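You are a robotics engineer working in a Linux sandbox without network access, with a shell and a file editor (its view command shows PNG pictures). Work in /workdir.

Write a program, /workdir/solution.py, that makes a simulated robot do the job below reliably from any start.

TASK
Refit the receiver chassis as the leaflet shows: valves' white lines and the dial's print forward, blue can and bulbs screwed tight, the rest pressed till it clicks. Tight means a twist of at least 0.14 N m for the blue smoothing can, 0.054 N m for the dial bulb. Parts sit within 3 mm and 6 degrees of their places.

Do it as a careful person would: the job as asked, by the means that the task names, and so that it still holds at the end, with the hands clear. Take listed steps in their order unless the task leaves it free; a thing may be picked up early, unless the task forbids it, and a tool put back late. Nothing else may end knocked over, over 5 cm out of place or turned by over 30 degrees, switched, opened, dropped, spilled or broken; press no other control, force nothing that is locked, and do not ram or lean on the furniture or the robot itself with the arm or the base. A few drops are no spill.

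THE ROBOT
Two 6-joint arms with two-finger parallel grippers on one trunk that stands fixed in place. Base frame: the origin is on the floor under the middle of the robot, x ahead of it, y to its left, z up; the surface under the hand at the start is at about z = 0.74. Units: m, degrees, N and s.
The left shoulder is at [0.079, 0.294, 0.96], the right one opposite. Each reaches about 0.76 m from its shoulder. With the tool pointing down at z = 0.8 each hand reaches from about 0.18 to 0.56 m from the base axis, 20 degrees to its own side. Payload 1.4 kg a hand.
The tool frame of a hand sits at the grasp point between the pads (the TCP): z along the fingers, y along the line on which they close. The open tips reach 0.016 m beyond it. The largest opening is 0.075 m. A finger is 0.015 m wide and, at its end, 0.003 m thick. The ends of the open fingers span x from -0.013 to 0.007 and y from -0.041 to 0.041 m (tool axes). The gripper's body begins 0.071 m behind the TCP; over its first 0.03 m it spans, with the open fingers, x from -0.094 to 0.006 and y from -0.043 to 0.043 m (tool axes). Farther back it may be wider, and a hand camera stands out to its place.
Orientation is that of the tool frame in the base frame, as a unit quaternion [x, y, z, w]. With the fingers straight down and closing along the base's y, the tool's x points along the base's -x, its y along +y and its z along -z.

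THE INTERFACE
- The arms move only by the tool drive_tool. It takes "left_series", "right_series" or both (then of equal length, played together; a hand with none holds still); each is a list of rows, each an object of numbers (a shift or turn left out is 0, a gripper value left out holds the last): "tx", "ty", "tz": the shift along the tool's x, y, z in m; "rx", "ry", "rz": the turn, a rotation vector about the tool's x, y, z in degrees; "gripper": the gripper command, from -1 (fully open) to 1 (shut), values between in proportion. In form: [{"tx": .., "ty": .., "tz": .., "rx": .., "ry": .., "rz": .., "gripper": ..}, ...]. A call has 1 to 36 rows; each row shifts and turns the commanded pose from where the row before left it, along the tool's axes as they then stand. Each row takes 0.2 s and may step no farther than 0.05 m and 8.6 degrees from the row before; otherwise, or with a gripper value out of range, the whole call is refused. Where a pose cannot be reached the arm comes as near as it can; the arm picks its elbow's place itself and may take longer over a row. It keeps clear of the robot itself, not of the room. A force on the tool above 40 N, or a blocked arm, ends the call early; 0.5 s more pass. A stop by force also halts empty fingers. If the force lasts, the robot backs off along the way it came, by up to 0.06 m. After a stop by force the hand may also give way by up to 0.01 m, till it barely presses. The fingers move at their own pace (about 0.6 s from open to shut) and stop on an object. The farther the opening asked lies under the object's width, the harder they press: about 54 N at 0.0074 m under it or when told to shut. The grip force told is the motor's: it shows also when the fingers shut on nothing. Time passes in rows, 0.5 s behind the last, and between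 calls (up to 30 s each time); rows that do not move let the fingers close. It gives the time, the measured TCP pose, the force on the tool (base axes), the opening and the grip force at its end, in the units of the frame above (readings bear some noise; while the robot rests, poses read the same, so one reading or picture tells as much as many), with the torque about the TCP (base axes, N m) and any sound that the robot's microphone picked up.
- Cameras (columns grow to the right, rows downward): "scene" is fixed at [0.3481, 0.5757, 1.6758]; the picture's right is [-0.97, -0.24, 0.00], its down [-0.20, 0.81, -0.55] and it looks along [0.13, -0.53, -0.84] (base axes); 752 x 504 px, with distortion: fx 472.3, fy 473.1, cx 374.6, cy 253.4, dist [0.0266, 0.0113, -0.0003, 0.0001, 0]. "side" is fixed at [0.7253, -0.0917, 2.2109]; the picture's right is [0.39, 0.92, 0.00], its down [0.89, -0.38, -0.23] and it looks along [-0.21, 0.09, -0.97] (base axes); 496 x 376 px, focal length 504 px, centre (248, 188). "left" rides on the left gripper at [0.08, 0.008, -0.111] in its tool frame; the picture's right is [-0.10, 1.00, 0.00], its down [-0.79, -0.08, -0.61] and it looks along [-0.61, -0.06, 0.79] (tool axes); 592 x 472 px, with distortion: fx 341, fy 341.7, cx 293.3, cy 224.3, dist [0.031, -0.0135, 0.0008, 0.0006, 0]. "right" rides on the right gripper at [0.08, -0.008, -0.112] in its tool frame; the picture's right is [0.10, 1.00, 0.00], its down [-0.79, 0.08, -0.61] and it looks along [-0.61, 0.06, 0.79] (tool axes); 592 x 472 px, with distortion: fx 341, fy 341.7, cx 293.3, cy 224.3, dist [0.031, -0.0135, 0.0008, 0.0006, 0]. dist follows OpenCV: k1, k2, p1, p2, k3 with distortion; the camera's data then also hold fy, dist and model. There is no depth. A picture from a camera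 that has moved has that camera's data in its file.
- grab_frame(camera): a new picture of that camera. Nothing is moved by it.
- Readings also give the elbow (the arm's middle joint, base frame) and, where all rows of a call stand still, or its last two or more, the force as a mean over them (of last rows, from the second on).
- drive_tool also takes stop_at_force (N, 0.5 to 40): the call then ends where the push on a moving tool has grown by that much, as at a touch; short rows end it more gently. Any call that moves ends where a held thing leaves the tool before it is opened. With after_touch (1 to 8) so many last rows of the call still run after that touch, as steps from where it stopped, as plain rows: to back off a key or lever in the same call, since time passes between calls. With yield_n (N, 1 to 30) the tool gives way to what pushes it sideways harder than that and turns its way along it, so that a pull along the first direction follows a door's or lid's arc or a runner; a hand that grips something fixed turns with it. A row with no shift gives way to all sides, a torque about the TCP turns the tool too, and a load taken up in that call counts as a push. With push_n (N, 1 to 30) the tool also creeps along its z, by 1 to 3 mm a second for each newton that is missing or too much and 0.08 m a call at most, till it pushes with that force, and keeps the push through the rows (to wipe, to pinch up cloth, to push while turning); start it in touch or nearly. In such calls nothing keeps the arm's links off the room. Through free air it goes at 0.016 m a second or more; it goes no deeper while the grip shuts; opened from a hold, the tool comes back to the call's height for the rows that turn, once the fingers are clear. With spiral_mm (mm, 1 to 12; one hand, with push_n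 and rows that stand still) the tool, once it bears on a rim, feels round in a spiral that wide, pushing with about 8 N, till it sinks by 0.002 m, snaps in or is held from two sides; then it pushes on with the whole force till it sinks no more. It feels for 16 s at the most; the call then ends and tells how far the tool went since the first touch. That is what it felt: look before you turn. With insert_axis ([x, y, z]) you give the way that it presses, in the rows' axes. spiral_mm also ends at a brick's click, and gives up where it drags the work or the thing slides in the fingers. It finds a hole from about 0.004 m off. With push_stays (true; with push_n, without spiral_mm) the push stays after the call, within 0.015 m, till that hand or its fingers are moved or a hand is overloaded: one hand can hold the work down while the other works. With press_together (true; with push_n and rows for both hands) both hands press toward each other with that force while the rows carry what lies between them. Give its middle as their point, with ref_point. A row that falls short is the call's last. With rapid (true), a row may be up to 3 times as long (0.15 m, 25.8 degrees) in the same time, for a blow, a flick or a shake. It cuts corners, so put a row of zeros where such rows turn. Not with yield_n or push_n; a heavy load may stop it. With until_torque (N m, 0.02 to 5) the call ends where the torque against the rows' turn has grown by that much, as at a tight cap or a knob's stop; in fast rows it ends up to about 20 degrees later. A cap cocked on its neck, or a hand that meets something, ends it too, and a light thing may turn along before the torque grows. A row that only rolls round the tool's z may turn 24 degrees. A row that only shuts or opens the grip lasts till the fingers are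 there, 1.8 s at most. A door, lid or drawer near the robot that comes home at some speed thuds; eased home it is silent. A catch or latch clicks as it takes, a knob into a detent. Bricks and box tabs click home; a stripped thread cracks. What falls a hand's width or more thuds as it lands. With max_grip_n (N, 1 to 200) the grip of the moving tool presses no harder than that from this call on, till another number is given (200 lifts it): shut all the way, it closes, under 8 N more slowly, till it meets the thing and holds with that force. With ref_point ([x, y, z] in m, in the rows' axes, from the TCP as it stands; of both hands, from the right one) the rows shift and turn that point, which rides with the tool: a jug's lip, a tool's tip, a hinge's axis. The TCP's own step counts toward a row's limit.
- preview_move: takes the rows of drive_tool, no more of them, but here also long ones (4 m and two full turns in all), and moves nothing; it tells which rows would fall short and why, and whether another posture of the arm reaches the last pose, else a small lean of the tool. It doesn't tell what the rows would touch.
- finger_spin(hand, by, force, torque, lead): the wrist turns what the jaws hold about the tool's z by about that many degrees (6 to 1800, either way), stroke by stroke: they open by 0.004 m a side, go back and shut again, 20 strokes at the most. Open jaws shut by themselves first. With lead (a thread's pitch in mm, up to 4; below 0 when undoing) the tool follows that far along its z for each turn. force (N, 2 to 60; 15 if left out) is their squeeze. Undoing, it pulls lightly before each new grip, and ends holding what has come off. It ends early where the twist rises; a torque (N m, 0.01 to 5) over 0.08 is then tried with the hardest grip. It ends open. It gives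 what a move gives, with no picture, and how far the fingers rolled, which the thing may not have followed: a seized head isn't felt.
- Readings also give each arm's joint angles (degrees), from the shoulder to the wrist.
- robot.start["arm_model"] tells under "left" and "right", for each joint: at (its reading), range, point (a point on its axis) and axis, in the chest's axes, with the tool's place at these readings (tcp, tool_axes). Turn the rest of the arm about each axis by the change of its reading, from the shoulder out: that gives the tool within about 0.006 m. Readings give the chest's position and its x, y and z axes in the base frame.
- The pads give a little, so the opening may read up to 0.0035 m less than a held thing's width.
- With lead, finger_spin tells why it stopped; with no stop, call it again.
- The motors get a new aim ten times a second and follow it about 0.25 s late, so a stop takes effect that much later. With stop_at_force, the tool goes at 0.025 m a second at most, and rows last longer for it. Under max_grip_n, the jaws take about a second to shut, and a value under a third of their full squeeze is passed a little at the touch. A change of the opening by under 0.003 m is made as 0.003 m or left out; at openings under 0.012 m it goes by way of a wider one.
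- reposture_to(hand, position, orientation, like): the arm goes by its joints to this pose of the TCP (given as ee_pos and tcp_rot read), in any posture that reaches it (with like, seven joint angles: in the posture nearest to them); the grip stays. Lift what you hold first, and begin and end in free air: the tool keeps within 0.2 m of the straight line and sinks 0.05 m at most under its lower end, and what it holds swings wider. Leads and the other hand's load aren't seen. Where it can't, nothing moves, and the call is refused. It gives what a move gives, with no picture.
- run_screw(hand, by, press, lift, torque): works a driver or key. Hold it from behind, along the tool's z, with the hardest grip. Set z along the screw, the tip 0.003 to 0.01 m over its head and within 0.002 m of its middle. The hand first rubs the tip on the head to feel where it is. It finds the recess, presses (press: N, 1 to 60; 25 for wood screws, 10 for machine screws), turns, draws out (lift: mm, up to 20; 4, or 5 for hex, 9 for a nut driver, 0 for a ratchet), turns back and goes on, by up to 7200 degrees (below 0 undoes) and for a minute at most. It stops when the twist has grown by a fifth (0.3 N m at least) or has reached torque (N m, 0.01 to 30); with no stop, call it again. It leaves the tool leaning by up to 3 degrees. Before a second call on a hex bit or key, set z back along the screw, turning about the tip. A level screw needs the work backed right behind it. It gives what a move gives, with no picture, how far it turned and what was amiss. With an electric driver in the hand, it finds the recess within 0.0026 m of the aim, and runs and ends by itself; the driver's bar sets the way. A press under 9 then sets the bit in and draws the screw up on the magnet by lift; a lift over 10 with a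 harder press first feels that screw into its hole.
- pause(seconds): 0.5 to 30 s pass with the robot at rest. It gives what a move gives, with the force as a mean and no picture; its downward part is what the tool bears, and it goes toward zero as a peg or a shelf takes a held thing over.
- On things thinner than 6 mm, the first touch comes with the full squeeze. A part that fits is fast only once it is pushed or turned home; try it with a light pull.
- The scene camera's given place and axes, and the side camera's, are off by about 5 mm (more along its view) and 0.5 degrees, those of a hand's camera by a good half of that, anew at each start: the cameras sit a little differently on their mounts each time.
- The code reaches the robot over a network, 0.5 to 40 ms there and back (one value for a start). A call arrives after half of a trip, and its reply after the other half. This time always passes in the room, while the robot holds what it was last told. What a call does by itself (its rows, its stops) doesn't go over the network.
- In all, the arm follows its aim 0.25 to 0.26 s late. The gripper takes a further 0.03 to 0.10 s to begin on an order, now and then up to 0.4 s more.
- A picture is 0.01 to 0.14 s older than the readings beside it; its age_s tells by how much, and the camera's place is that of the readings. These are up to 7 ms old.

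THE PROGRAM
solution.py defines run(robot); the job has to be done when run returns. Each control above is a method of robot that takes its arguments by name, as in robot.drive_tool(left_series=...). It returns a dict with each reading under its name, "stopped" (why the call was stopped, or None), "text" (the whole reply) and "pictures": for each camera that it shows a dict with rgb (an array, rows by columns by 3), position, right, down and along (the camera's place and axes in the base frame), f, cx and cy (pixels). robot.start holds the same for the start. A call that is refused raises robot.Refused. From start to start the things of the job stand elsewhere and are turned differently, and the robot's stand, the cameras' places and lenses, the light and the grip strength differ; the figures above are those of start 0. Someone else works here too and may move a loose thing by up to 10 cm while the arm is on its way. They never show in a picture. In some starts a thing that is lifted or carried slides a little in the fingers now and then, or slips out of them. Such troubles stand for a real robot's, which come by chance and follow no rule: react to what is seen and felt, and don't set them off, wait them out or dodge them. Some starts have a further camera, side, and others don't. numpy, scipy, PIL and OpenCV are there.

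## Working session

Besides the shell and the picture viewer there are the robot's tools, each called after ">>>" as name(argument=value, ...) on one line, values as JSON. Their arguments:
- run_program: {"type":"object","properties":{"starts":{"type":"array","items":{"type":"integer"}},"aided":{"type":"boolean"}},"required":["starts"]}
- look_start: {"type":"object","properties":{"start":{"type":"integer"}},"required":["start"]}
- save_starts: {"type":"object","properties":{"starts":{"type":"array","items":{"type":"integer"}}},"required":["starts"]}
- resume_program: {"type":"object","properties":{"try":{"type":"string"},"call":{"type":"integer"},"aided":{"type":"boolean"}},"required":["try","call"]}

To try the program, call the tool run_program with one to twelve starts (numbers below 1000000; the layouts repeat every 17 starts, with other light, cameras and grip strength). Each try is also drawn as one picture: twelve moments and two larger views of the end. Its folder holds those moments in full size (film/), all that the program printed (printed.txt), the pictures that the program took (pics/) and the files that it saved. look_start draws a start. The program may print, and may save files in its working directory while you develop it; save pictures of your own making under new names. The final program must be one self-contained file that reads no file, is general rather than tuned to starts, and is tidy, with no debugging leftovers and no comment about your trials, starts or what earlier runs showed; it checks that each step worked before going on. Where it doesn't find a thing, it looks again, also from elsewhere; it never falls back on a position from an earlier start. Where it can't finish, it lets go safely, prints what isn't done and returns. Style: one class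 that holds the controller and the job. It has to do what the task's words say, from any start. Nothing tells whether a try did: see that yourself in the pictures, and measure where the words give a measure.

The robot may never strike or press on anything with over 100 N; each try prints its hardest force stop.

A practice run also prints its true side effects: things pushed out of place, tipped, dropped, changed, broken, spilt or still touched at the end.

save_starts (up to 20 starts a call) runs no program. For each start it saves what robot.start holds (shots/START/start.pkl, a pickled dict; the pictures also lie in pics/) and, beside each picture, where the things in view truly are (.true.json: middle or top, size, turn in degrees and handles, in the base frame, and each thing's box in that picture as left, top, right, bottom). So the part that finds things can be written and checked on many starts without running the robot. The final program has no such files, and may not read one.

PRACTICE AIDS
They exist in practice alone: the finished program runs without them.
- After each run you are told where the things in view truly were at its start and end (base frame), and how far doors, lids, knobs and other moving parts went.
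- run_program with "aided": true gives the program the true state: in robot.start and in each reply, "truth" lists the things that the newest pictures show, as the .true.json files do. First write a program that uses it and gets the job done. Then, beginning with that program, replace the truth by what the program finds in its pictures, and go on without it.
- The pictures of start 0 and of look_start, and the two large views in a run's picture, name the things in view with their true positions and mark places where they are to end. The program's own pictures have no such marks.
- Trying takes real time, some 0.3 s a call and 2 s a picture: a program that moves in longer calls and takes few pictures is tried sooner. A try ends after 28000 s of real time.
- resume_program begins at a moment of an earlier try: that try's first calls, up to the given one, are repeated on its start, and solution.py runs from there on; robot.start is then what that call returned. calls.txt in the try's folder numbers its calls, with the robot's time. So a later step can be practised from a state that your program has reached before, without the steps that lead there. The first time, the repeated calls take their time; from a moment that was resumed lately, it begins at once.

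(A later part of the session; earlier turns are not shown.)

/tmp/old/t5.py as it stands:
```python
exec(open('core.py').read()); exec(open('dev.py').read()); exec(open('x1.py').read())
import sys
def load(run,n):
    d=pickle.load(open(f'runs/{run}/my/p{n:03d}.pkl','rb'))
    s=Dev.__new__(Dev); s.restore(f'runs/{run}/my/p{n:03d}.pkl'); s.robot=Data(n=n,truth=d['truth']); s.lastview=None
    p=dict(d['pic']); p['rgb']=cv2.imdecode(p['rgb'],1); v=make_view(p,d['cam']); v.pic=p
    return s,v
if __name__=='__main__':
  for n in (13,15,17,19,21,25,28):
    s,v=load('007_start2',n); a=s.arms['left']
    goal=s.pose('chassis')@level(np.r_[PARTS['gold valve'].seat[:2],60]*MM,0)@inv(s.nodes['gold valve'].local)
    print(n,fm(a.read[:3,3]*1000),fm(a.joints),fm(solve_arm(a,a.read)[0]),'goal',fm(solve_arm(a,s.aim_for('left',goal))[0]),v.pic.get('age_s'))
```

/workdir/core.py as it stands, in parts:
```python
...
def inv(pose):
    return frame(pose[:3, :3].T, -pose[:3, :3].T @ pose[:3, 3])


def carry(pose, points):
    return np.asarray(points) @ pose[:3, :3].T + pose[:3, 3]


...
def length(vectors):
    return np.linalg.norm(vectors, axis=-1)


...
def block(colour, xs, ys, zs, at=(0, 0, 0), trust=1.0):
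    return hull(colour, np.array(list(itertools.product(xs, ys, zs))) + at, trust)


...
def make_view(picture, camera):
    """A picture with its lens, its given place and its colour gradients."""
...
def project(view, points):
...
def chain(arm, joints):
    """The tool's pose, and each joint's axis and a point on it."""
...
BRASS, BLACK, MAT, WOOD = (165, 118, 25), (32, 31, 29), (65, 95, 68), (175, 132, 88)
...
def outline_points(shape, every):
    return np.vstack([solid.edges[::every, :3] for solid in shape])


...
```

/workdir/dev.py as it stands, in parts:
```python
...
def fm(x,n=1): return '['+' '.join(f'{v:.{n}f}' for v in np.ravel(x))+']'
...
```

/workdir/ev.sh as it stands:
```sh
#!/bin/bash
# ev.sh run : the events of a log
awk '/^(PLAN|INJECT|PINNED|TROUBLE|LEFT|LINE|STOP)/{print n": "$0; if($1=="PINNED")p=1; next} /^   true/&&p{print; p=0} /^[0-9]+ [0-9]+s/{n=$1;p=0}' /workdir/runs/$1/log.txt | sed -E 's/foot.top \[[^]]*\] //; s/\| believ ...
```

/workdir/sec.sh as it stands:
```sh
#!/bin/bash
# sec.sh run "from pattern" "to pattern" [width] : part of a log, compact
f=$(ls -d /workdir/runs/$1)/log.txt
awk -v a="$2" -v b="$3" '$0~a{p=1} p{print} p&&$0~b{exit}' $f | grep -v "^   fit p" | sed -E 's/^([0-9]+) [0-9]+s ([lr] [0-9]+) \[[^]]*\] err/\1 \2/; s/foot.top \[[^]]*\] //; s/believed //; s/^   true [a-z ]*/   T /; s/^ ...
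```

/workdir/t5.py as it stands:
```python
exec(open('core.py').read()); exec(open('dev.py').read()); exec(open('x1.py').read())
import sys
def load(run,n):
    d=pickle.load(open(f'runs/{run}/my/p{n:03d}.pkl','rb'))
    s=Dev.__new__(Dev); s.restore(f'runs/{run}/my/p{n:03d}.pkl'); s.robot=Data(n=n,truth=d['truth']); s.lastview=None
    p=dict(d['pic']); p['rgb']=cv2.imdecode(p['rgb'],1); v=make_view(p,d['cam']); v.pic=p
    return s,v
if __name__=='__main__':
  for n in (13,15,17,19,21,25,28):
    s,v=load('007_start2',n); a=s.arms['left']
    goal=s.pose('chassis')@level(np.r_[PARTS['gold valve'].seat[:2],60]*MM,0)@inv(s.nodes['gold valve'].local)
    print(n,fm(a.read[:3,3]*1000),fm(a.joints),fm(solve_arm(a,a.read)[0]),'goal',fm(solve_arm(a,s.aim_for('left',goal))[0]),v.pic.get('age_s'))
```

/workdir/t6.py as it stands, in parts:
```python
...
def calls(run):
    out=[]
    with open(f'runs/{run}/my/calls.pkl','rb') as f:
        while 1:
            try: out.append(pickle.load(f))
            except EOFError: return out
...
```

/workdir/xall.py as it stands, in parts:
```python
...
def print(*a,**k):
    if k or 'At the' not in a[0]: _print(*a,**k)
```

```bash
cd /workdir; cat > ev3.sh <<'EOF'
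#!/bin/bash
./ev.sh $1 200 | grep -v "LINE" | sed -E 's/<run_path>\. //; s/ yaw -?[0-9.]+//g; s/PINNED \[[^]]*\]/PIN/; s/^[0-9]+: (PLAN)/\1/; s/PLAN .* (fitting|changing|turning) (l|r)[a-z]*/\1 \2/; s/ lies where.*/ CANNOT/; s/^ +//; s/ ease / /; s/ lean / /' | grep -v "is not in the fingers" | cut -c1-90 | awk '/INJECT|TROUBLE/{p=1} p{printf "%s;",$0} /LEFT|FAILED/{if(p)print ""; p=0}'; echo
EOF
chmod +x ev3.sh; for i in 64 66 67 69; do echo == $i; ./ev3.sh 043_start$i | cut -c1-1100; done
```

```text
== 64
73: INJECT first screen [477 398 835];88: PIN 0.89 [428 379 759] t90/-160;T [425 378 760] tilt 90 ;fitting l -50 turn -165 0.20;108: LEFT first screen snap;
278: TROUBLE left arm was stopped on its way;370: TROUBLE glass valve does not go into its place;462: TROUBLE glass valve does not go into its place;555: TROUBLE glass valve does not go into its place;651: TROUBLE glass valve does not go into its place;fitting l 25 turn -22 1.00;687: LEFT grey valve snap;
811: INJECT tuning drum [437 252 794];826: PIN 0.82 [437 253 767] t0/-33;T [435 253 768] tilt 0 ;fitting l 20 turn -8 0.99;848: LEFT tuning drum snap;
862: INJECT voltage plug [511 -232 797];877: PIN 0.56 [572 -228 762] t118/43;T [571 -228 761] tilt 118 ;fitting l 80 turn -75 -0.53;changing r 140 turn 0 0.96 [311 -59 751] tilt 90 to 44;910: PIN 0.64 [327 -51 750] t94/43;T [326 -51 751] tilt 90 ;fitting r 70 turn 0 0.34;936: LEFT voltage plug snap;
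936: TROUBLE voltage plug is not where it was;fitting r 30 turn 0 0.89;959: INJECT first bulb [449 -238 813];974: PIN 0.51 [428 -202 747] t83/158;T [425 -202 746] tilt 81 ;fitting l -0 turn 120 -0.05;changing r 80 turn 0 skew -30 sweep 0 0.82 [309 -61 748] tilt 90 to 44;999: PIN 0.60 [322 -50 747] t85/60;T [321 -49 747] tilt 83 ;fitting r 70 turn 0 0.75;1025: LEFT first bulb ;
1030: TROUBLE first bulb is not where it was;1049: PIN 0.42 [497 96 815] t3/90;T [495 96 815] tilt 0 ;fitting r 40 turn 45 1.00;1070: LEFT first bulb ;
1184: INJECT dial glass [424 -400 826];
== 66
91: INJECT second screen [655 278 854];110: PIN 0.83 [636 457 760] t90/92;T [622 462 760] tilt 90 ;fitting l 60 turn -158 -0.03;changing l 80 turn -158 0.39 [320 50 740] tilt 0 to 0;122: STOP left : row 1 (row 1: the arm would meet the robot's body; short by 0.008 m and 0;125: TROUBLE left arm was stopped on its way;125: STOP stops so far: 1, the hardest at 45 N stopped in row 8 (left hand): the force on ;172: STOP stops so far: 2, the hardest at 45 N stopped in row 36 (left hand): the force on;179: TROUBLE chassis is not where it was;184: STOP stops so far: 3, the hardest at 45 N stopped in row 28 (left hand): the arm was ;187: TROUBLE left arm was stopped on its way;195: STOP stops so far: 4, the hardest at 45 N stopped in row 23 (left hand): the arm was ;198: TROUBLE left arm was stopped on its way;214: STOP stops so far: 5, the hardest at 45 N stopped in row 9 (left hand): the arm was b;216: TROUBLE left arm was stopped on its way;fitting r 55 turn 8 0.78;252: LEFT first coil can snap;
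464: INJECT tuning drum [430 282 808];479: PIN 0.84 [432 281 756] t7/135;T [422 286 758] tilt 0 ;fitting l 25 turn 22 0.28;500: LEFT tuning drum snap;
512: INJECT voltage plug [550 -175 811];529: PIN -0.06 [512 -300 751] t4/-124;538: PIN 0.69 [731 -356 752] t90/116;T [729 -349 751] tilt 90 ;fitting r -50 turn 158 -0.10;changing r 90 turn -52 0.38 [311 -59 751] tilt 90 to 44;540: TROUBLE voltage plug is not where it was;554: PIN 0.70 [730 -357 751] t90/115;T [729 -349 751] tilt 90 ;fitting r -60 turn 142 0.09;changing r -90 turn 128 0.50 [311 -59 751] tilt 90 to 44;582: PIN 0.71 [322 -48 752] t92/42;T [319 -46 751] tilt 90 ;fitting r 70 turn 0 0.48;608: LEFT voltage plug snap;
619: INJECT first bulb [508 -235 845];634: PIN 0.56 [439 -242 747] t73/-10;T [438 -239 746] tilt 81 ;fitting r 70 turn 8 0.95;661: TROUBLE can tray is not where it was;728: TROUBLE first bulb does not go into its place;786: TROUBLE first bulb does not go into its place;797: STOP stops so far: 7, the hardest at 45 N stopped in row 17 (right hand): the arm was;818: STOP stops so far: 8, the hardest at 45 N stopped in row 17 (right hand): the arm was;837: STOP stops so far: 9, the hardest at 45 N stopped in row 17 (right hand): the arm was;845: TROUBLE first bulb does not go into its place;858: STOP stops so far: 10, the hardest at 45 N stopped in row 16 (right hand): the arm wa;867: STOP stops so far: 11, the hardest at 45 N stopped in row 17 (right hand): the arm wa;882: STOP stops so far: 12, the hardest at 45 N stopped in row 17 (right hand): the arm wa;887: STOP stops so far: 13, the hardest at 45 N stopped in row 17 (right hand): the arm wa;900: STOP stops so far: 14, the hardest at 45 N stopped in row 17 (right hand): the arm wa;916: TROUBLE first bulb does not go into its place;
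1005: INJECT dial glass [497 -401 859];
== 67
74: INJECT first screen [426 383 799];89: PIN 0.85 [364 367 761] t90/-164;T [360 365 760] tilt 90 ;fitting l -50 turn -165 0.24;112: LEFT first screen snap;
372: INJECT tuning drum [458 280 854];387: PIN 0.73 [458 280 765] t0/0;T [454 278 768] tilt 0 ;fitting l 20 turn 0 0.98;409: LEFT tuning drum snap;
421: INJECT voltage plug [473 -220 810];441: PIN 0.60 [645 -350 751] t90/-4;T [642 -352 751] tilt 90 ;fitting r -0 turn -180 -2.00;changing r 100 turn -38 skew 30 sweep 0 0.11 [311 -59 751] tilt 90 to 44;453: TROUBLE fingers do not get to the voltage plug;fitting r -0 turn -180 -2.00;changing r 120 turn -45 -0.06 [311 -59 751] tilt 90 to 44;471: TROUBLE fingers do not get to the voltage plug;fitting r -0 turn -180 -2.00;changing r 130 turn -52 -0.06 [311 -59 751] tilt 90 to 44;481: TROUBLE voltage plug is not where it was;495: PIN 0.61 [647 -352 750] t94/0;T [644 -353 751] tilt 90 ;fitting r -0 turn -180 -2.00;changing r 100 turn -38 skew 30 sweep 0 0.09 [311 -59 751] tilt 90 to 44;507: TROUBLE fingers do not get to the voltage plug;fitting r -0 turn -180 -2.00;changing r 110 turn -22 skew 15 sweep 0 -0.04 [311 -59 751] tilt 90 to 44;525: TROUBLE fingers do not get to the voltage plug;fitting r 35 turn 8 0.85;539: INJECT first bulb [409 -225 850];554: PIN 0.42 [407 -240 760] t84/96;T [404 -241 761] tilt 83 ;fitting r 40 turn 0 -0.02;changing r 90 turn 0 0.43 [309 -61 748] tilt 90 to 
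740: INJECT dial glass [614 -402 801];
== 69
95: INJECT second screen [661 346 816];110: PIN 0.10 [811 193 836] t85/-31;121: PIN 0.67 [775 605 776] t33/2;T [531 705 760] tilt 90 ;fitting l 110 turn 8 -0.57;changing l 110 turn 8 0.26 [298 71 760] tilt 90 to -44;123: STOP stops so far: 1 stopped in row 14 (left hand): the arm was blocked (hand on some;126: TROUBLE left arm was stopped on its way;135: STOP left : row 5 (row 5: the arm would meet the robot's body; short by 0.022 m and 1;142: STOP left : row 5 (row 5: the arm would meet the robot's body; short by 0.02 m and 1.;164: PIN 0.08 [773 -38 775] t87/157;173: PIN -0.01 [479 73 758] t90/-30;180: PIN 0.02 [506 -65 768] t90/-178;187: PIN 0.68 [810 605 795] t8/14;T [531 705 760] tilt 90 ;fitting l -0 turn -180 -2.00;187: TROUBLE second screen CANNOT;197: STOP left : row 5 (row 5: the arm would meet the robot's body; short by 0.017 m and 1;204: STOP left : row 5 (row 5: the arm would meet the robot's body; short by 0.019 m and 1;226: PIN 0.04 [687 -24 759] t90/-83;233: PIN 0.07 [790 81 824] t93/80;242: PIN -0.00 [480 73 758] t90/-15;249: PIN 0.01 [506 -51 768] t90/-177;256: PIN 0
637: INJECT tuning drum [464 290 851];648: STOP left : row 5 (row 5: the arm would meet the robot's body; short by 0.02 m and 1.;655: STOP left : row 4 (row 4: the arm would meet the robot's body; short by 0.015 m and 1;674: PIN 0.78 [463 290 768] t0/0;T [464 289 768] tilt 0 ;fitting l 15 turn 0 0.98;699: LEFT tuning drum snap;
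713: INJECT voltage plug [553 -228 808];724: STOP left : row 5 (row 5: the arm would meet the robot's body; short by 0.021 m and 1;731: STOP left : row 5 (row 5: the arm would meet the robot's body; short by 0.019 m and 1;751: PIN 0.78 [558 -228 765] t82/-153;T [555 -229 763] tilt 79 ;fitting r -30 turn -180 0.86;777: LEFT voltage plug snap;
786: INJECT first bulb [493 -222 826];797: STOP left : row 5 (row 5: the arm would meet the robot's body; short by 0.018 m and 1;804: STOP left : row 5 (row 5: the arm would meet the robot's body; short by 0.021 m and 1;824: PIN 0.44 [485 -228 760] t83/-88;T [482 -231 760] tilt 81 ;fitting r 70 turn 0 0.42;847: LEFT first bulb ;
852: TROUBLE first bulb is not where it was;867: STOP left : row 5 (row 5: the arm would meet the robot's body; short by 0.017 m and 1;874: STOP left : row 5 (row 5: the arm would meet the robot's body; short by 0.02 m and 1.;895: PIN 0.43 [494 95 815] t0/0;T [493 93 815] tilt 0 ;fitting r 40 turn 45 1.00;918: LEFT first bulb ;
```

```bash
cd /workdir && ./sec.sh 043_start64 "=== fetch glass" "^30[01] " 170 | head -70
```

```text
=== fetch glass valve (call 206)
207 l 23 z905.0 [1.9 .5 .6 -.4 -.1 .1] F [1 -0 0] [.01 .04 -.01] gap 75.1 .0  
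 p208l glass valve .50 in hand [-13.8 1.7 127.3]
LINE glass valve True -8.6 [-8.0]
PLAN glass valve fitting left lean 35 turn -8 yaw .0 skew 0 sweep 0 ease .97
209 l 10 z849.9 [2.2 .3 1.3 -.1 .2 -.1] F [-0 0 -0] [-.02 .04 .01] gap 43.9 .0  
 p210l glass valve .77 in hand [26.6 -.1 47.9]
211 l 11 z795.9 [2.4 1.2 .8 0 -.1 0] F [1 -0 0] [-.04 .02 .01] gap 43.9 .1  
 p212l glass valve .79 in hand [-4.3 -1.4 3.4]
213 l 1 z795.9 [2.3 .7 .7 0 -.1 .0] F [1 -1 0] [-.01 .03 .02] gap 29.6 58.4  
214 l 12 z821.2 [.4 .9 -2.1 -.1 .4 .2] F [-0 0 -0] [.01 .00 -.02] gap 29.6 58.8  
 p215l off [-56.6 301.6] h 31.4 tilt .7 ch .59 held .80
 T [505 295 817] yaw -7 tilt 1 | [508.6 294.9 817.4] yaw -6 tilt .7 
LINE glass valve True -6.6 [-7.0]
=== enter glass valve (call 215)
STOP stopped in row 5 (left hand): the held thing left the tool; the commanded pose is now the measured one
217 l 25 z887.2 [-45.5 306.5 16.1 .0 1.6 -5.2] F [0 -1 1] [.04 -.03 -.02] gap .0 45.2  
TROUBLE <run_path>.Trouble: the glass valve is not in the fingers
=== draw_back (call 217)
219 l 9 z904.4 [-.1 -.2 -.1 .0 .1 .0] F [0 -1 -0] [.00 .00 .05] gap .0 45.6  
221 l 15 z979.7 [-.5 -.4 -.5 0 -.2 .1] F [-0 0 0] [.00 .01 -.02] gap .0 45.3  
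=== fetch glass valve (call 223)
=== hunt glass valve (call 223)
224 l 14 z920.8 [.0 -.2 -.4 -.1 -.1 -.1] F [1 -1 0] [.02 .02 -.01] gap 75.1 .0  
 p225l glass valve .00 in hand [43803.4 332.9 498952.3]
226 l 17 z919.5 [.0 .1 -.8 .1 .0 -.1] F [-4 1 -1] [.01 -.03 -.03] gap 75.1 .1  
 p227l glass valve .00 in hand [42852.2 141.9 499035.3]
228 l 17 z978.6 [.6 -.2 -1.1 .0 -.1 .1] F [0 -0 1] [.02 -.01 -.03] gap 75.1 .1  
231 l 16 z920.7 [.1 -.1 -1.5 0 0 -.1] F [1 -1 -0] [-.02 -.02 .02] gap 75.1 .0  
 p232l glass valve .00 in hand [43312.9 -137.1 498995.0]
233 l 13 z911.1 [.4 -1.1 -1.1 -.1 -.2 .1] F [4 1 0] [.00 .04 -.02] gap 75.1 .1  
 p234l glass valve .00 in hand [131026.8 1225.5 483417.7]
235 l 14 z886.3 [.1 -.5 -2.1 0 0 0] F [-1 0 -0] [.02 -.04 -.02] gap 75.1 .1  
 p236l glass valve .00 in hand [-42376.8 -697.7 499040.5]
237 l 13 z888.8 [.3 -.8 -.7 -.2 -.1 -.2] F [1 1 -0] [.00 -.01 -.01] gap 75.1 .1  
 p238l glass valve .00 in hand [-43158.2 1578.2 498973.5]
239 l 17 z899.5 [1.0 .7 -.8 0 -.1 .0] F [-1 -1 0] [-.02 .01 .01] gap 75.1 .1  
 p240l glass valve .00 in hand [288086.3 -339.3 409703.3]
241 l 14 z913.2 [.1 -1.4 .4 -.1 -.3 .0] F [5 -3 1] [.05 .04 .00] gap 75.1 .0  
 p242l glass valve .00 in hand [129854.4 -2612.1 483729.0]
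243 l 18 z899.0 [.4 -.8 -1.3 -.1 -.1 .1] F [1 0 -0] [-.02 -.02 .00] gap 75.1 .2  
 p244l glass valve .00 in hand [287498.2 1340.8 410112.7]
245 l 22 z890.2 [1.3 -.6 -.6 .2 -.2 -.1] F [-0 1 0] [.01 .01 .00] gap 75.1 .0  
 p246l glass valve .00 in hand [-44295.7 -2571.9 498868.9]
247 l 15 z922.3 [.2 .7 -.4 -.2 0 .1] F [6 -2 1] [.00 .07 .01] gap 75.1 .1  
 p248l glass valve .00 in hand [288881.6 1935.5 409164.3]
249 l 19 z979.8 [-.3 -.8 -.7 -.1 .0 .1] F [0 -0 -0] [-.01 .02 .02] gap 75.1 .0  
250 r 15 z910.6 [-.3 .6 -.7 .1 .3 .1] F [5 1 1] [.00 .02 .04] gap 75.1 .1  
 p251r glass valve .00 in hand [127827.8 -626.5 484274.2]
252 r 12 z888.1 [-.1 .3 .2 .1 -.1 .2] F [-1 0 -0] [-.02 .03 -.01] gap 75.1 .2  
 p253r glass valve .00 in hand [-38888.7 2963.9 499318.4]
254 r 15 z899.8 [.1 .5 -.7 .1 .1 0] F [-1 0 -1] [.00 .04 -.04] gap 75.1 .0  
 p255r glass valve .00 in hand [286132.9 -2356.8 411062.5]
256 r 13 z884.9 [.2 .7 -1.5 .1 .3 -.1] F [1 -1 1] [-.01 -.01 .03] gap 75.1 .1  
 p257r glass valve .00 in hand [40654.0 -365.7 499183.4]
258 r 15 z956.8 [-.5 .8 .3 .1 -.1 .1] F [0 1 1] [.00 .02 -.02] gap 75.1 .1  
 p259r glass valve .00 in hand [46406.1 1238.9 498753.3]
260 r 17 z899.3 [-.3 .8 -1.2 .0 0 .0] F [-4 1 -0] [.00 -.01 -.05] gap 75.1 .1  
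 p261r glass valve .00 in hand [288914.6 -1505.7 409116.9]
262 r 18 z978.5 [.2 .1 -.6 .1 .2 .1] F [0 1 -0] [.04 .05 -.04] gap 75.1 .1  
263 l 15 z901.0 [.3 -1.3 1.4 -.1 0 .1] F [-2 -1 0] [.03 -.05 -.02] gap 75.1 .0  
 p264l glass valve .00 in hand [43823.3 1059.7 498930.3]
265 l 19 z898.3 [.3 -.3 -.4 -.1 -.1 0] F [0 1 1] [-.02 -.01 .02] gap 75.1 .0  
 p266l glass valve .00 in hand [46195.3 -1769.5 498710.6]
267 l 13 z898.7 [.7 -.7 -1.0 0 0 0] F [1 -1 -1] [-.02 .03 .00] gap 75.1 .0  
 p268l glass valve .00 in hand [42552.0 531.0 499038.2]
PINNED [479 349 770] .18 [480 351 761] t106/95
 T [479 350 761] yaw 267 tilt 105 | [481.8 351.7 758.6] yaw -81 tilt 106.6 
PLAN glass valve changing left lean 70 turn 8 yaw 60 skew 0 sweep 0 ease .91 [320 50 740] tilt 0 to 0
269 l 22 z844.9 [.5 -.9 -2.4 -.1 0 -.2] F [-2 -1 -1] [.03 -.03 .01] gap 43.9 .0  
```

```bash
cd /workdir && ./sec.sh 043_start66 "^11[01] " "^14[01] " 170 | head -50; echo; ./sec.sh 043_start66 "^63[45] " "^66[45] " 170 | head -50
```

```text
110 l 14 z900.0 [-.5 .1 -.2 0 .1 -.1] F [-0 -1 0] [.02 -.03 .01] gap 74.8 .2  
 p111l second screen .00 in hand [211147.7 216.6 454180.9]
PINNED [633 461 765] .83 [636 457 760] t90/92
 T [622 462 760] yaw 94 tilt 90 | [634.8 458.4 758.4] yaw 91 tilt 89.5 
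PLAN second screen fitting left lean 60 turn -158 yaw 150 skew 0 sweep 0 ease -.03
PLAN second screen changing left lean 80 turn -158 yaw 67 skew 0 sweep 0 ease .39 [320 50 740] tilt 0 to 0
112 l 22 z838.0 [.9 .4 .8 .1 -.2 .0] F [0 -0 0] [-.05 .01 -.02] gap 53.7 .0  
 p113l second screen .76 in hand [-15.6 -31.1 86.0]
114 l 13 z757.0 [1.1 -.2 1.6 .1 -.3 -.1] F [4 0 -0] [.02 .02 -.02] gap 53.7 .0  
 p115l second screen .71 in hand [-5.4 -.8 12.0]
116 l 7 z754.5 [1.1 -.1 .4 .1 .0 .0] F [2 0 -0] [.02 .02 -.01] gap 53.7 .0  
 p117l second screen .72 in hand [-3.5 -.1 10.2]
118 l 1 z754.3 [.9 -.1 .2 .1 .0 .0] F [0 -0 -0] [-.03 -.02 .01] gap 38.8 49.8  
119 l 12 z778.6 [-1.7 -.4 -2.8 -.4 .5 -.1] F [-0 -0 -0] [.00 .00 -.03] gap 38.8 49.7  
 p120l off [30.1 493.2] h 40.9 tilt 88.6 ch .00 held .66
 T [620 462 783] yaw 93 tilt 90 | [633.7 458.9 781.7] yaw 66 tilt 88.6 
=== set_down second screen (call 120)
122 l 41 z810.5 [1.6 1.1 .9 .1 .2 -.5] F [-1 0 0] [.04 .05 .01] gap 38.8 49.9  
 p123l off [-325.4 96.0] h 39.7 tilt 1.4 ch .70 held .71
 T [313 58 811] yaw 87 tilt 1 | [322.1 55.8 810.7] yaw 159 tilt 1.4 
STOP left hand out of reach, approached as far as the arm can: row 1 (row 1: the arm would meet the robot's body; short by .008 m and .0 degrees)
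125 l 9 z807.4 [2.9 7.6 25.5 .8 1.9 -.7] F [0 1 -0] [.00 -.03 .00] gap 38.8 50.5  
TROUBLE <run_path>.Halted: the left arm was stopped on its way
=== draw_back (call 125)
STOP stops so far: 1, the hardest at 45 N stopped in row 8 (left hand): the force on the tool passed its limit at 45 N (the readings are from after the stop) (hand on the
128 l 26 z828.7 [-1.9 10.3 -131.8 -2.5 1.8 2.4] F [-1 -2 2] [.06 .03 .01] gap 38.8 49.9  
130 l 20 z977.0 [-1.4 -.8 -.2 .3 0 .0] F [-1 -1 0] [.04 -.01 -.01] gap 38.8 49.8  
=== enter second screen (call 132)
133 l 27 z934.1 [.9 .3 9.3 .0 -1.1 .1] F [3 -0 1] [.01 .00 -.03] gap 38.8 50.4  
 p134l off [6.0 -3.7] h 161.5 tilt 10.4 ch .00 held .74
 T [642 0 942] yaw .0 tilt 12 | [656.5 -4.8 932.0] yaw 73 tilt 10.4 
135 r 18 z1050.1 [-.4 -.8 -1.5 -.3 .1 -.1] F [-0 -0 -0] [.01 .00 -.03] gap 75.1 .1  
 p136r off [4.6 .5] h 157.3 tilt 10.3 ch .66 held .74
 T [638 2 931] yaw 1 tilt 11 | [654.1 -1.1 927.8] yaw 73 tilt 10.3 
137 r 18 z982.5 [.1 .0 .8 0 0 .1] F [1 -0 -1] [.00 -.03 .02] gap 75.1 .1  
138 l 10 z914.8 [12.3 2.5 27.2 -1.0 -7.1 .7] F [4 1 5] [.64 -.14 -.15] gap 38.8 50.1  
IMPATIENT
 p141l off [16.1 -2.8] h 148.1 tilt 13.0 ch .00 held .72
 T [640 5 921] yaw 2 tilt 14 | [664.3 -3.7 918.3] yaw 74 tilt 13.0 
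142 l 7 z917.6 [12.0 .3 30.5 -.8 -8.2 .5] F [-2 0 2] [.15 -.33 -.41] gap 38.8 49.9  
IMPATIENT
 p145l off [15.9 -2.8] h 147.8 tilt 12.3 ch .00 held .71
 T [641 4 920] yaw 2 tilt 13 | [664.5 -3.9 918.1] yaw 74 tilt 12.3 
146 l 7 z919.3 [13.7 .0 32.0 -1.1 -9.0 .3] F [8 -2 3] [.66 -.17 -.27] gap 38.8 49.9  
IMPATIENT
 p149l off [14.9 -2.4] h 148.2 tilt 12.0 ch .00 held .70
 T [640 4 920] yaw 1 tilt 13 | [663.5 -3.5 918.5] yaw 73 tilt 12.0 
150 l 7 z919.0 [12.2 .4 31.6 -.9 -8.2 .7] F [-2 0 2] [.15 -.29 -.37] gap 38.8 50.2  
 p151l off [13.8 -1.9] h 144.9 tilt 11.2 ch .00 held .72
 T [641 4 920] yaw 2 tilt 12 | [662.9 -3.2 915.3] yaw 74 tilt 11.2 

634 r 14 z882.5 [-.6 -.3 -.1 -.2 .1 .0] F [-0 -0 -0] [-.02 -.04 .04] gap 75.1 .1  
 p635r first bulb .00 in hand [-41812.3 -230.9 499113.8]
PINNED [439 -241 753] .56 [439 -242 747] t73/-10
 T [438 -239 746] yaw 22 tilt 81 | [439.4 -242.8 746.2] yaw -21 tilt 72.6 
PLAN first bulb fitting right lean 70 turn 8 yaw 30 skew 0 sweep 0 ease .95
636 r 10 z847.0 [-.3 -.3 -1.0 -.2 .1 -.2] F [-0 -0 -0] [.01 .01 .01] gap 29.2 .0  
 p637r first bulb .57 in hand [-8.3 -3.8 100.3]
638 r 14 z759.7 [-.2 .5 .6 .1 -.3 .0] F [2 -0 -1] [.06 .01 .02] gap 29.2 .0  
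 p639r first bulb .50 in hand [-4.3 .0 13.3]
640 r 7 z759.6 [.6 .3 1.5 .0 .0 -.1] F [-0 0 0] [.01 .01 -.02] gap 29.2 .0  
 p641r first bulb .51 in hand [-3.5 -.3 14.1]
642 r 7 z757.9 [-.2 .1 1.3 0 .3 0] F [-0 0 1] [-.02 .02 -.03] gap 29.2 .1  
 p643r first bulb .53 in hand [-4.3 .7 12.5]
644 r 1 z757.9 [-.2 .0 1.2 0 .3 0] F [0 0 -0] [.04 .01 .00] gap 13.3 49.9  
645 r 12 z785.8 [-.7 -.2 .9 .0 .2 -.1] F [-1 0 -0] [.03 .02 .02] gap 13.3 50.2  
 p646r off [-119.3 -314.0] h 29.4 tilt 74.1 ch .67 held .37
 T [438 -239 775] yaw 21 tilt 82 | [439.3 -242.5 773.6] yaw -22 tilt 74.1 
=== enter first bulb (call 646)
648 r 38 z868.5 [-.1 1.2 -.1 -.2 .0 -.2] F [0 0 2] [-.02 .05 -.02] gap 13.3 49.7  
 p649r off [2.1 .6] h 87.3 tilt .8 ch .46 held .52
 T [506 88 843] yaw 115 tilt 8 | [512.8 85.5 842.8] yaw 35 tilt .8 
650 r 8 z852.3 [.2 -.3 -.4 -.3 .1 -.3] F [1 -1 -0] [-.01 .01 -.02] gap 13.3 49.7  
 p651r off [-.3 -.9] h 70.7 tilt .5 ch .57 held .52
 T [504 86 827] yaw 116 tilt 7 | [510.7 83.6 826.2] yaw 35 tilt .5 
652 r 7 z851.5 [.2 -.8 -2.0 -.2 .3 0] F [0 0 0] [.00 -.07 .01] gap 13.3 50.1  
 p653r off [-.2 -.3] h 70.4 tilt .6 ch .59 held .56
 T [503 86 826] yaw 116 tilt 7 | [510.7 84.1 825.9] yaw 36 tilt .6 
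654 r 16 z844.0 [7.8 9.1 22.7 2.9 -3.4 .3] F [2 2 2] [.00 .01 -.01] gap 13.3 50.2  
 p655r off [1.5 2.0] h 64.2 tilt .4 ch .58 held .50
 T [505 88 820] yaw 116 tilt 6 | [512.1 86.5 819.7] yaw 36 tilt .4 
656 r 9 z852.3 [.1 -.3 -.2 -.2 .3 -.2] F [-0 -0 2] [-.01 .02 .05] gap 13.3 49.9  
 p657r off [-1.5 -1.5] h 71.2 tilt .6 ch .59 held .56
 T [502 84 827] yaw 116 tilt 6 | [509.5 82.9 826.7] yaw 35 tilt .6 
658 r 16 z845.7 [8.4 9.7 26.2 3.2 -3.4 .0] F [2 2 1] [.06 -.04 -.04] gap 13.3 49.7  
 p659r off [1.1 1.5] h 65.9 tilt .8 ch .57 held .49
 T [504 87 821] yaw 116 tilt 5 | [511.6 85.9 821.4] yaw 36 tilt .8 
660 r 10 z861.9 [.5 -.2 -.2 -.1 .0 -.1] F [-2 -1 1] [.00 -.02 .00] gap 13.3 49.9  
661 l 13 z1078.8 [.1 0 -.3 -.1 .1 -.1] F [0 -1 0] [-.01 .01 -.01] gap 74.8 .0  
 p662l off [.1 .4] h 81.9 tilt .2 ch .41 held .00
 T [502 87 837] yaw 116 tilt 6 | [510.8 84.8 837.4] yaw 36 tilt .2 
TROUBLE <run_path>.Trouble: the can tray is not where it was
=== draw_back (call 662)
665 r 20 z970.8 [.1 -1.0 -1.3 -.3 .2 .0] F [-4 -2 -1] [.02 .01 -.01] gap 13.3 49.6  
```

```bash
cd /workdir && ./sec.sh 043_start64 "^269 " "^29[01] " 150 | head -40; grep -h "hand on the" runs/043*/log.txt | cut -c130-260 | head -3; cat > t42.py <<'EOF'
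from t5 import *
import glob
for f in sorted(glob.glob('runs/*/my/calls.pkl')):
    C=[]
    with open(f,'rb') as h:
        try:
            while 1: C.append(pickle.load(h))
        except EOFError: pass
    B=[c for c in C if "robot's body" in c.get('text','') or 'robot itself' in c.get('text','')]
    cks=glob.glob(f[:-9]+'ck*.pkl')
    if not cks or int(f[5:8])<30: continue
    A=pickle.load(open(cks[0],'rb'))['arms']
    def d(c):
        a=A[c['h']]; p=chain(a,c['joints'])[2]; return length(p[3:5,:2]-p[0,:2]).min()
    low=min(C,key=d)
    for c in B[:2]+([low] if d(low)<.14 else []):
        a=A[c['h']]; p=chain(a,c['joints'])[2]
        print(f[5:16],c['n'],c['h'][0],'BODY' if any(c is b for b in B) else 'ok',fm(c['joints'],0),'sh',fm(p[0]*1000,0),'w',fm((p[3]-p[0])*1000,0),fm((p[4]-p[0])*1000,0),'tcp',fm((c['read'][:3,3]-p[0])*1000,0))
EOF
python t42.py
```

```text
269 l 22 z844.9 [.5 -.9 -2.4 -.1 0 -.2] F [-2 -1 -1] [.03 -.03 .01] gap 43.9 .0  
 p270l glass valve .66 in hand [-52.1 -7.0 75.0]
271 l 13 z765.8 [1.3 -.9 -.8 .0 .0 .0] F [-0 -0 -0] [-.03 -.03 .01] gap 43.9 .1  
 p272l glass valve .52 in hand [-4.1 1.0 10.8]
273 l 7 z766.5 [1.6 -1.0 -.5 -.1 -.1 0] F [2 1 -1] [.00 .00 -.04] gap 43.9 .1  
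 p274l glass valve .52 in hand [-4.1 .8 11.2]
275 l 1 z766.5 [1.0 -.5 -.4 -.1 -.1 .2] F [-6 -3 0] [.04 -.02 .04] gap 29.2 58.9  
276 l 12 z794.8 [.9 1.1 -.4 .4 -.3 -.3] F [-0 0 -1] [-.02 .01 -.04] gap 29.2 59.5  
 p277l off [-80.4 317.9] h 60.9 tilt 107.4 ch .00 held .61
 T [479 353 789] yaw 267 tilt 105 | [481.2 355.2 787.1] yaw -80 tilt 107.4 
=== set_down glass valve (call 277)
REFUSED reposture_to it found no way there; nothing moved
STOP left hand out of reach, approached as far as the arm can: row 30 (row 30: the arm would meet the robot's body; short by .009 m and 2.0 degrees)
278 l 42 z895.3 [8.4 .3 64.2 .6 2.1 .8] F [1 -1 -1] [.01 .03 -.01] gap 29.2 58.6  {'left hand out of reach, approached as far as the arm can': "row 30
TROUBLE <run_path>.Halted: the left arm was stopped on its way
=== draw_back (call 278)
REFUSED reposture_to it found no way there; nothing moved
279 l 13 z947.7 [-.8 .9 0 .1 -.1 .1] F [1 -0 -1] [.03 .02 -.01] gap 29.2 58.8  
281 l 17 z978.3 [1.0 -1.0 -1.0 -.4 .1 .0] F [0 -0 0] [.01 -.01 -.02] gap 29.2 58.6  
=== enter glass valve (call 283)
285 l 37 z846.9 [7.0 -3.1 29.5 .8 -4.3 -1.2] F [-1 -1 6] [-.02 -.09 -.05] gap 29.2 59.0  
 p286l off [-19.4 10.6] h 53.3 tilt 17.3 ch .60 held .60
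 T [524 9 836] yaw 252 tilt 17 | [527.2 10.9 837.3] yaw 44 tilt 17.3 
287 l 12 z845.4 [12.1 -3.7 45.4 1.4 -6.2 -1.3] F [-2 -1 8] [.00 -.11 -.03] gap 29.2 58.6  
 p288l off [-18.6 13.7] h 53.1 tilt 16.7 ch .59 held .58
 T [525 11 836] yaw 252 tilt 16 | [528.3 13.6 837.2] yaw 44 tilt 16.7 
289 l 12 z845.1 [13.5 -1.3 45.5 1.7 -6.5 -1.2] F [-2 1 8] [-.02 -.08 .00] gap 29.2 58.6  
 p290l off [-17.6 16.1] h 53.0 tilt 16.8 ch .59 held .60
 T [526 14 836] yaw 253 tilt 17 | [529.3 15.9 837.1] yaw 45 tilt 16.8 
291 l 12 z845.3 [13.4 -1.8 45.8 2.0 -6.4 -1.4] F [-1 1 9] [-.01 -.02 -.01] gap 29.2 58.7  
ngs are from after the stop) (hand on the robot's body); the commanded pose is now the measured one
033_start18 1582 l BODY [-16 -32 141 43 90 -2] sh [60 300 919] w [126 37 242] [192 56 194] tcp [195 58 8]
033_start18 2830 l BODY [-16 -32 141 43 90 -2] sh [60 300 919] w [126 36 242] [193 55 194] tcp [195 57 8]
033_start18 665 r ok [-31 -62 135 66 87 -7] sh [60 -300 919] w [3 -2 295] [71 -42 265] tcp [112 -65 85]
037_start39 177 r BODY [-29 -53 143 64 101 30] sh [60 -300 919] w [48 -26 260] [107 -59 210] tcp [105 -67 26]
037_start39 175 r ok [-29 -53 143 64 101 30] sh [60 -300 919] w [48 -26 260] [107 -59 210] tcp [105 -67 26]
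042_start62 133 l ok [49 22 169 -84 98 1] sh [60 300 919] w [85 -98 34] [138 -161 49] tcp [241 -247 -80]
043_start64 278 l BODY [61 -1 153 -31 134 23] sh [60 300 919] w [89 -161 116] [130 -234 113] tcp [255 -247 -24]
043_start64 565 r ok [66 -26 152 10 127 33] sh [60 -300 919] w [56 124 182] [90 196 156] tcp [182 205 -4]
043_start69 870 l ok [-18 -33 141 44 90 -4] sh [60 300 919] w [123 39 243] [189 61 196] tcp [192 63 10]
```

```bash
cd /workdir && cat > t43.py <<'EOF'
from t5 import *
st=pickle.load(open('shots/0/start.pkl','rb'))
B=eval(sys.argv[1])
out=[]
for c,sc,box in (('scene',2.4,(330,0,752,504)),('side',3.2,(0,0,496,250))):
    v=make_view(st['pictures'][c],c); im=cv2.resize(np.asarray(st['pictures'][c]['rgb'])[:,:,::-1],None,fx=sc,fy=sc,interpolation=cv2.INTER_CUBIC); im=(255*(im/255)**.7).astype(np.uint8)
    for b in B:
        for p in project(v,carry(inv(v.pose),outline_points([block(BLACK,*b)],6))): cv2.circle(im,tuple(np.round((p+.5)*sc).astype(int)),1,(0,255,255),-1)
    l,t,r,b=(np.array(box)*sc).astype(int); out.append(im[t:b,l:r])
cv2.imwrite('v/a.png',out[0]); cv2.imwrite('v/b.png',out[1])
for i in range(0,17,4):
    s=pickle.load(open(f'shots/{i}/start.pkl','rb')); print(s['chest position'],s['arm_model']['left']['point'][0],s['arm_model']['left']['range'])
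EOF
python t43.py "[((0,120),(-400,400),(840,895)),((-40,40),(-40,40),(700,1500))]"
```

```text
[0.0002, -0.0002, 0.9603] [0.06, 0.3, -0.0409] [[-148.0, 173.0], [-88.0, 118.0], [0.0, 0.0], [2.0, 175.0], [-88.0, 88.0], [2.0, 178.0], [-118.0, 118.0]]
[0.0001, 0.0001, 0.9601] [0.06, 0.3, -0.0409] [[-148.0, 173.0], [-88.0, 118.0], [0.0, 0.0], [2.0, 175.0], [-88.0, 88.0], [2.0, 178.0], [-118.0, 118.0]]
[0.0, -0.0001, 0.96] [0.06, 0.3, -0.0409] [[-148.0, 173.0], [-88.0, 118.0], [0.0, 0.0], [2.0, 175.0], [-88.0, 88.0], [2.0, 178.0], [-118.0, 118.0]]
[0.0001, 0.0002, 0.96] [0.06, 0.3, -0.0409] [[-148.0, 173.0], [-88.0, 118.0], [0.0, 0.0], [2.0, 175.0], [-88.0, 88.0], [2.0, 178.0], [-118.0, 118.0]]
[0.0001, 0.0001, 0.96] [0.06, 0.3, -0.0409] [[-148.0, 173.0], [-88.0, 118.0], [0.0, 0.0], [2.0, 175.0], [-88.0, 88.0], [2.0, 178.0], [-118.0, 118.0]]
```

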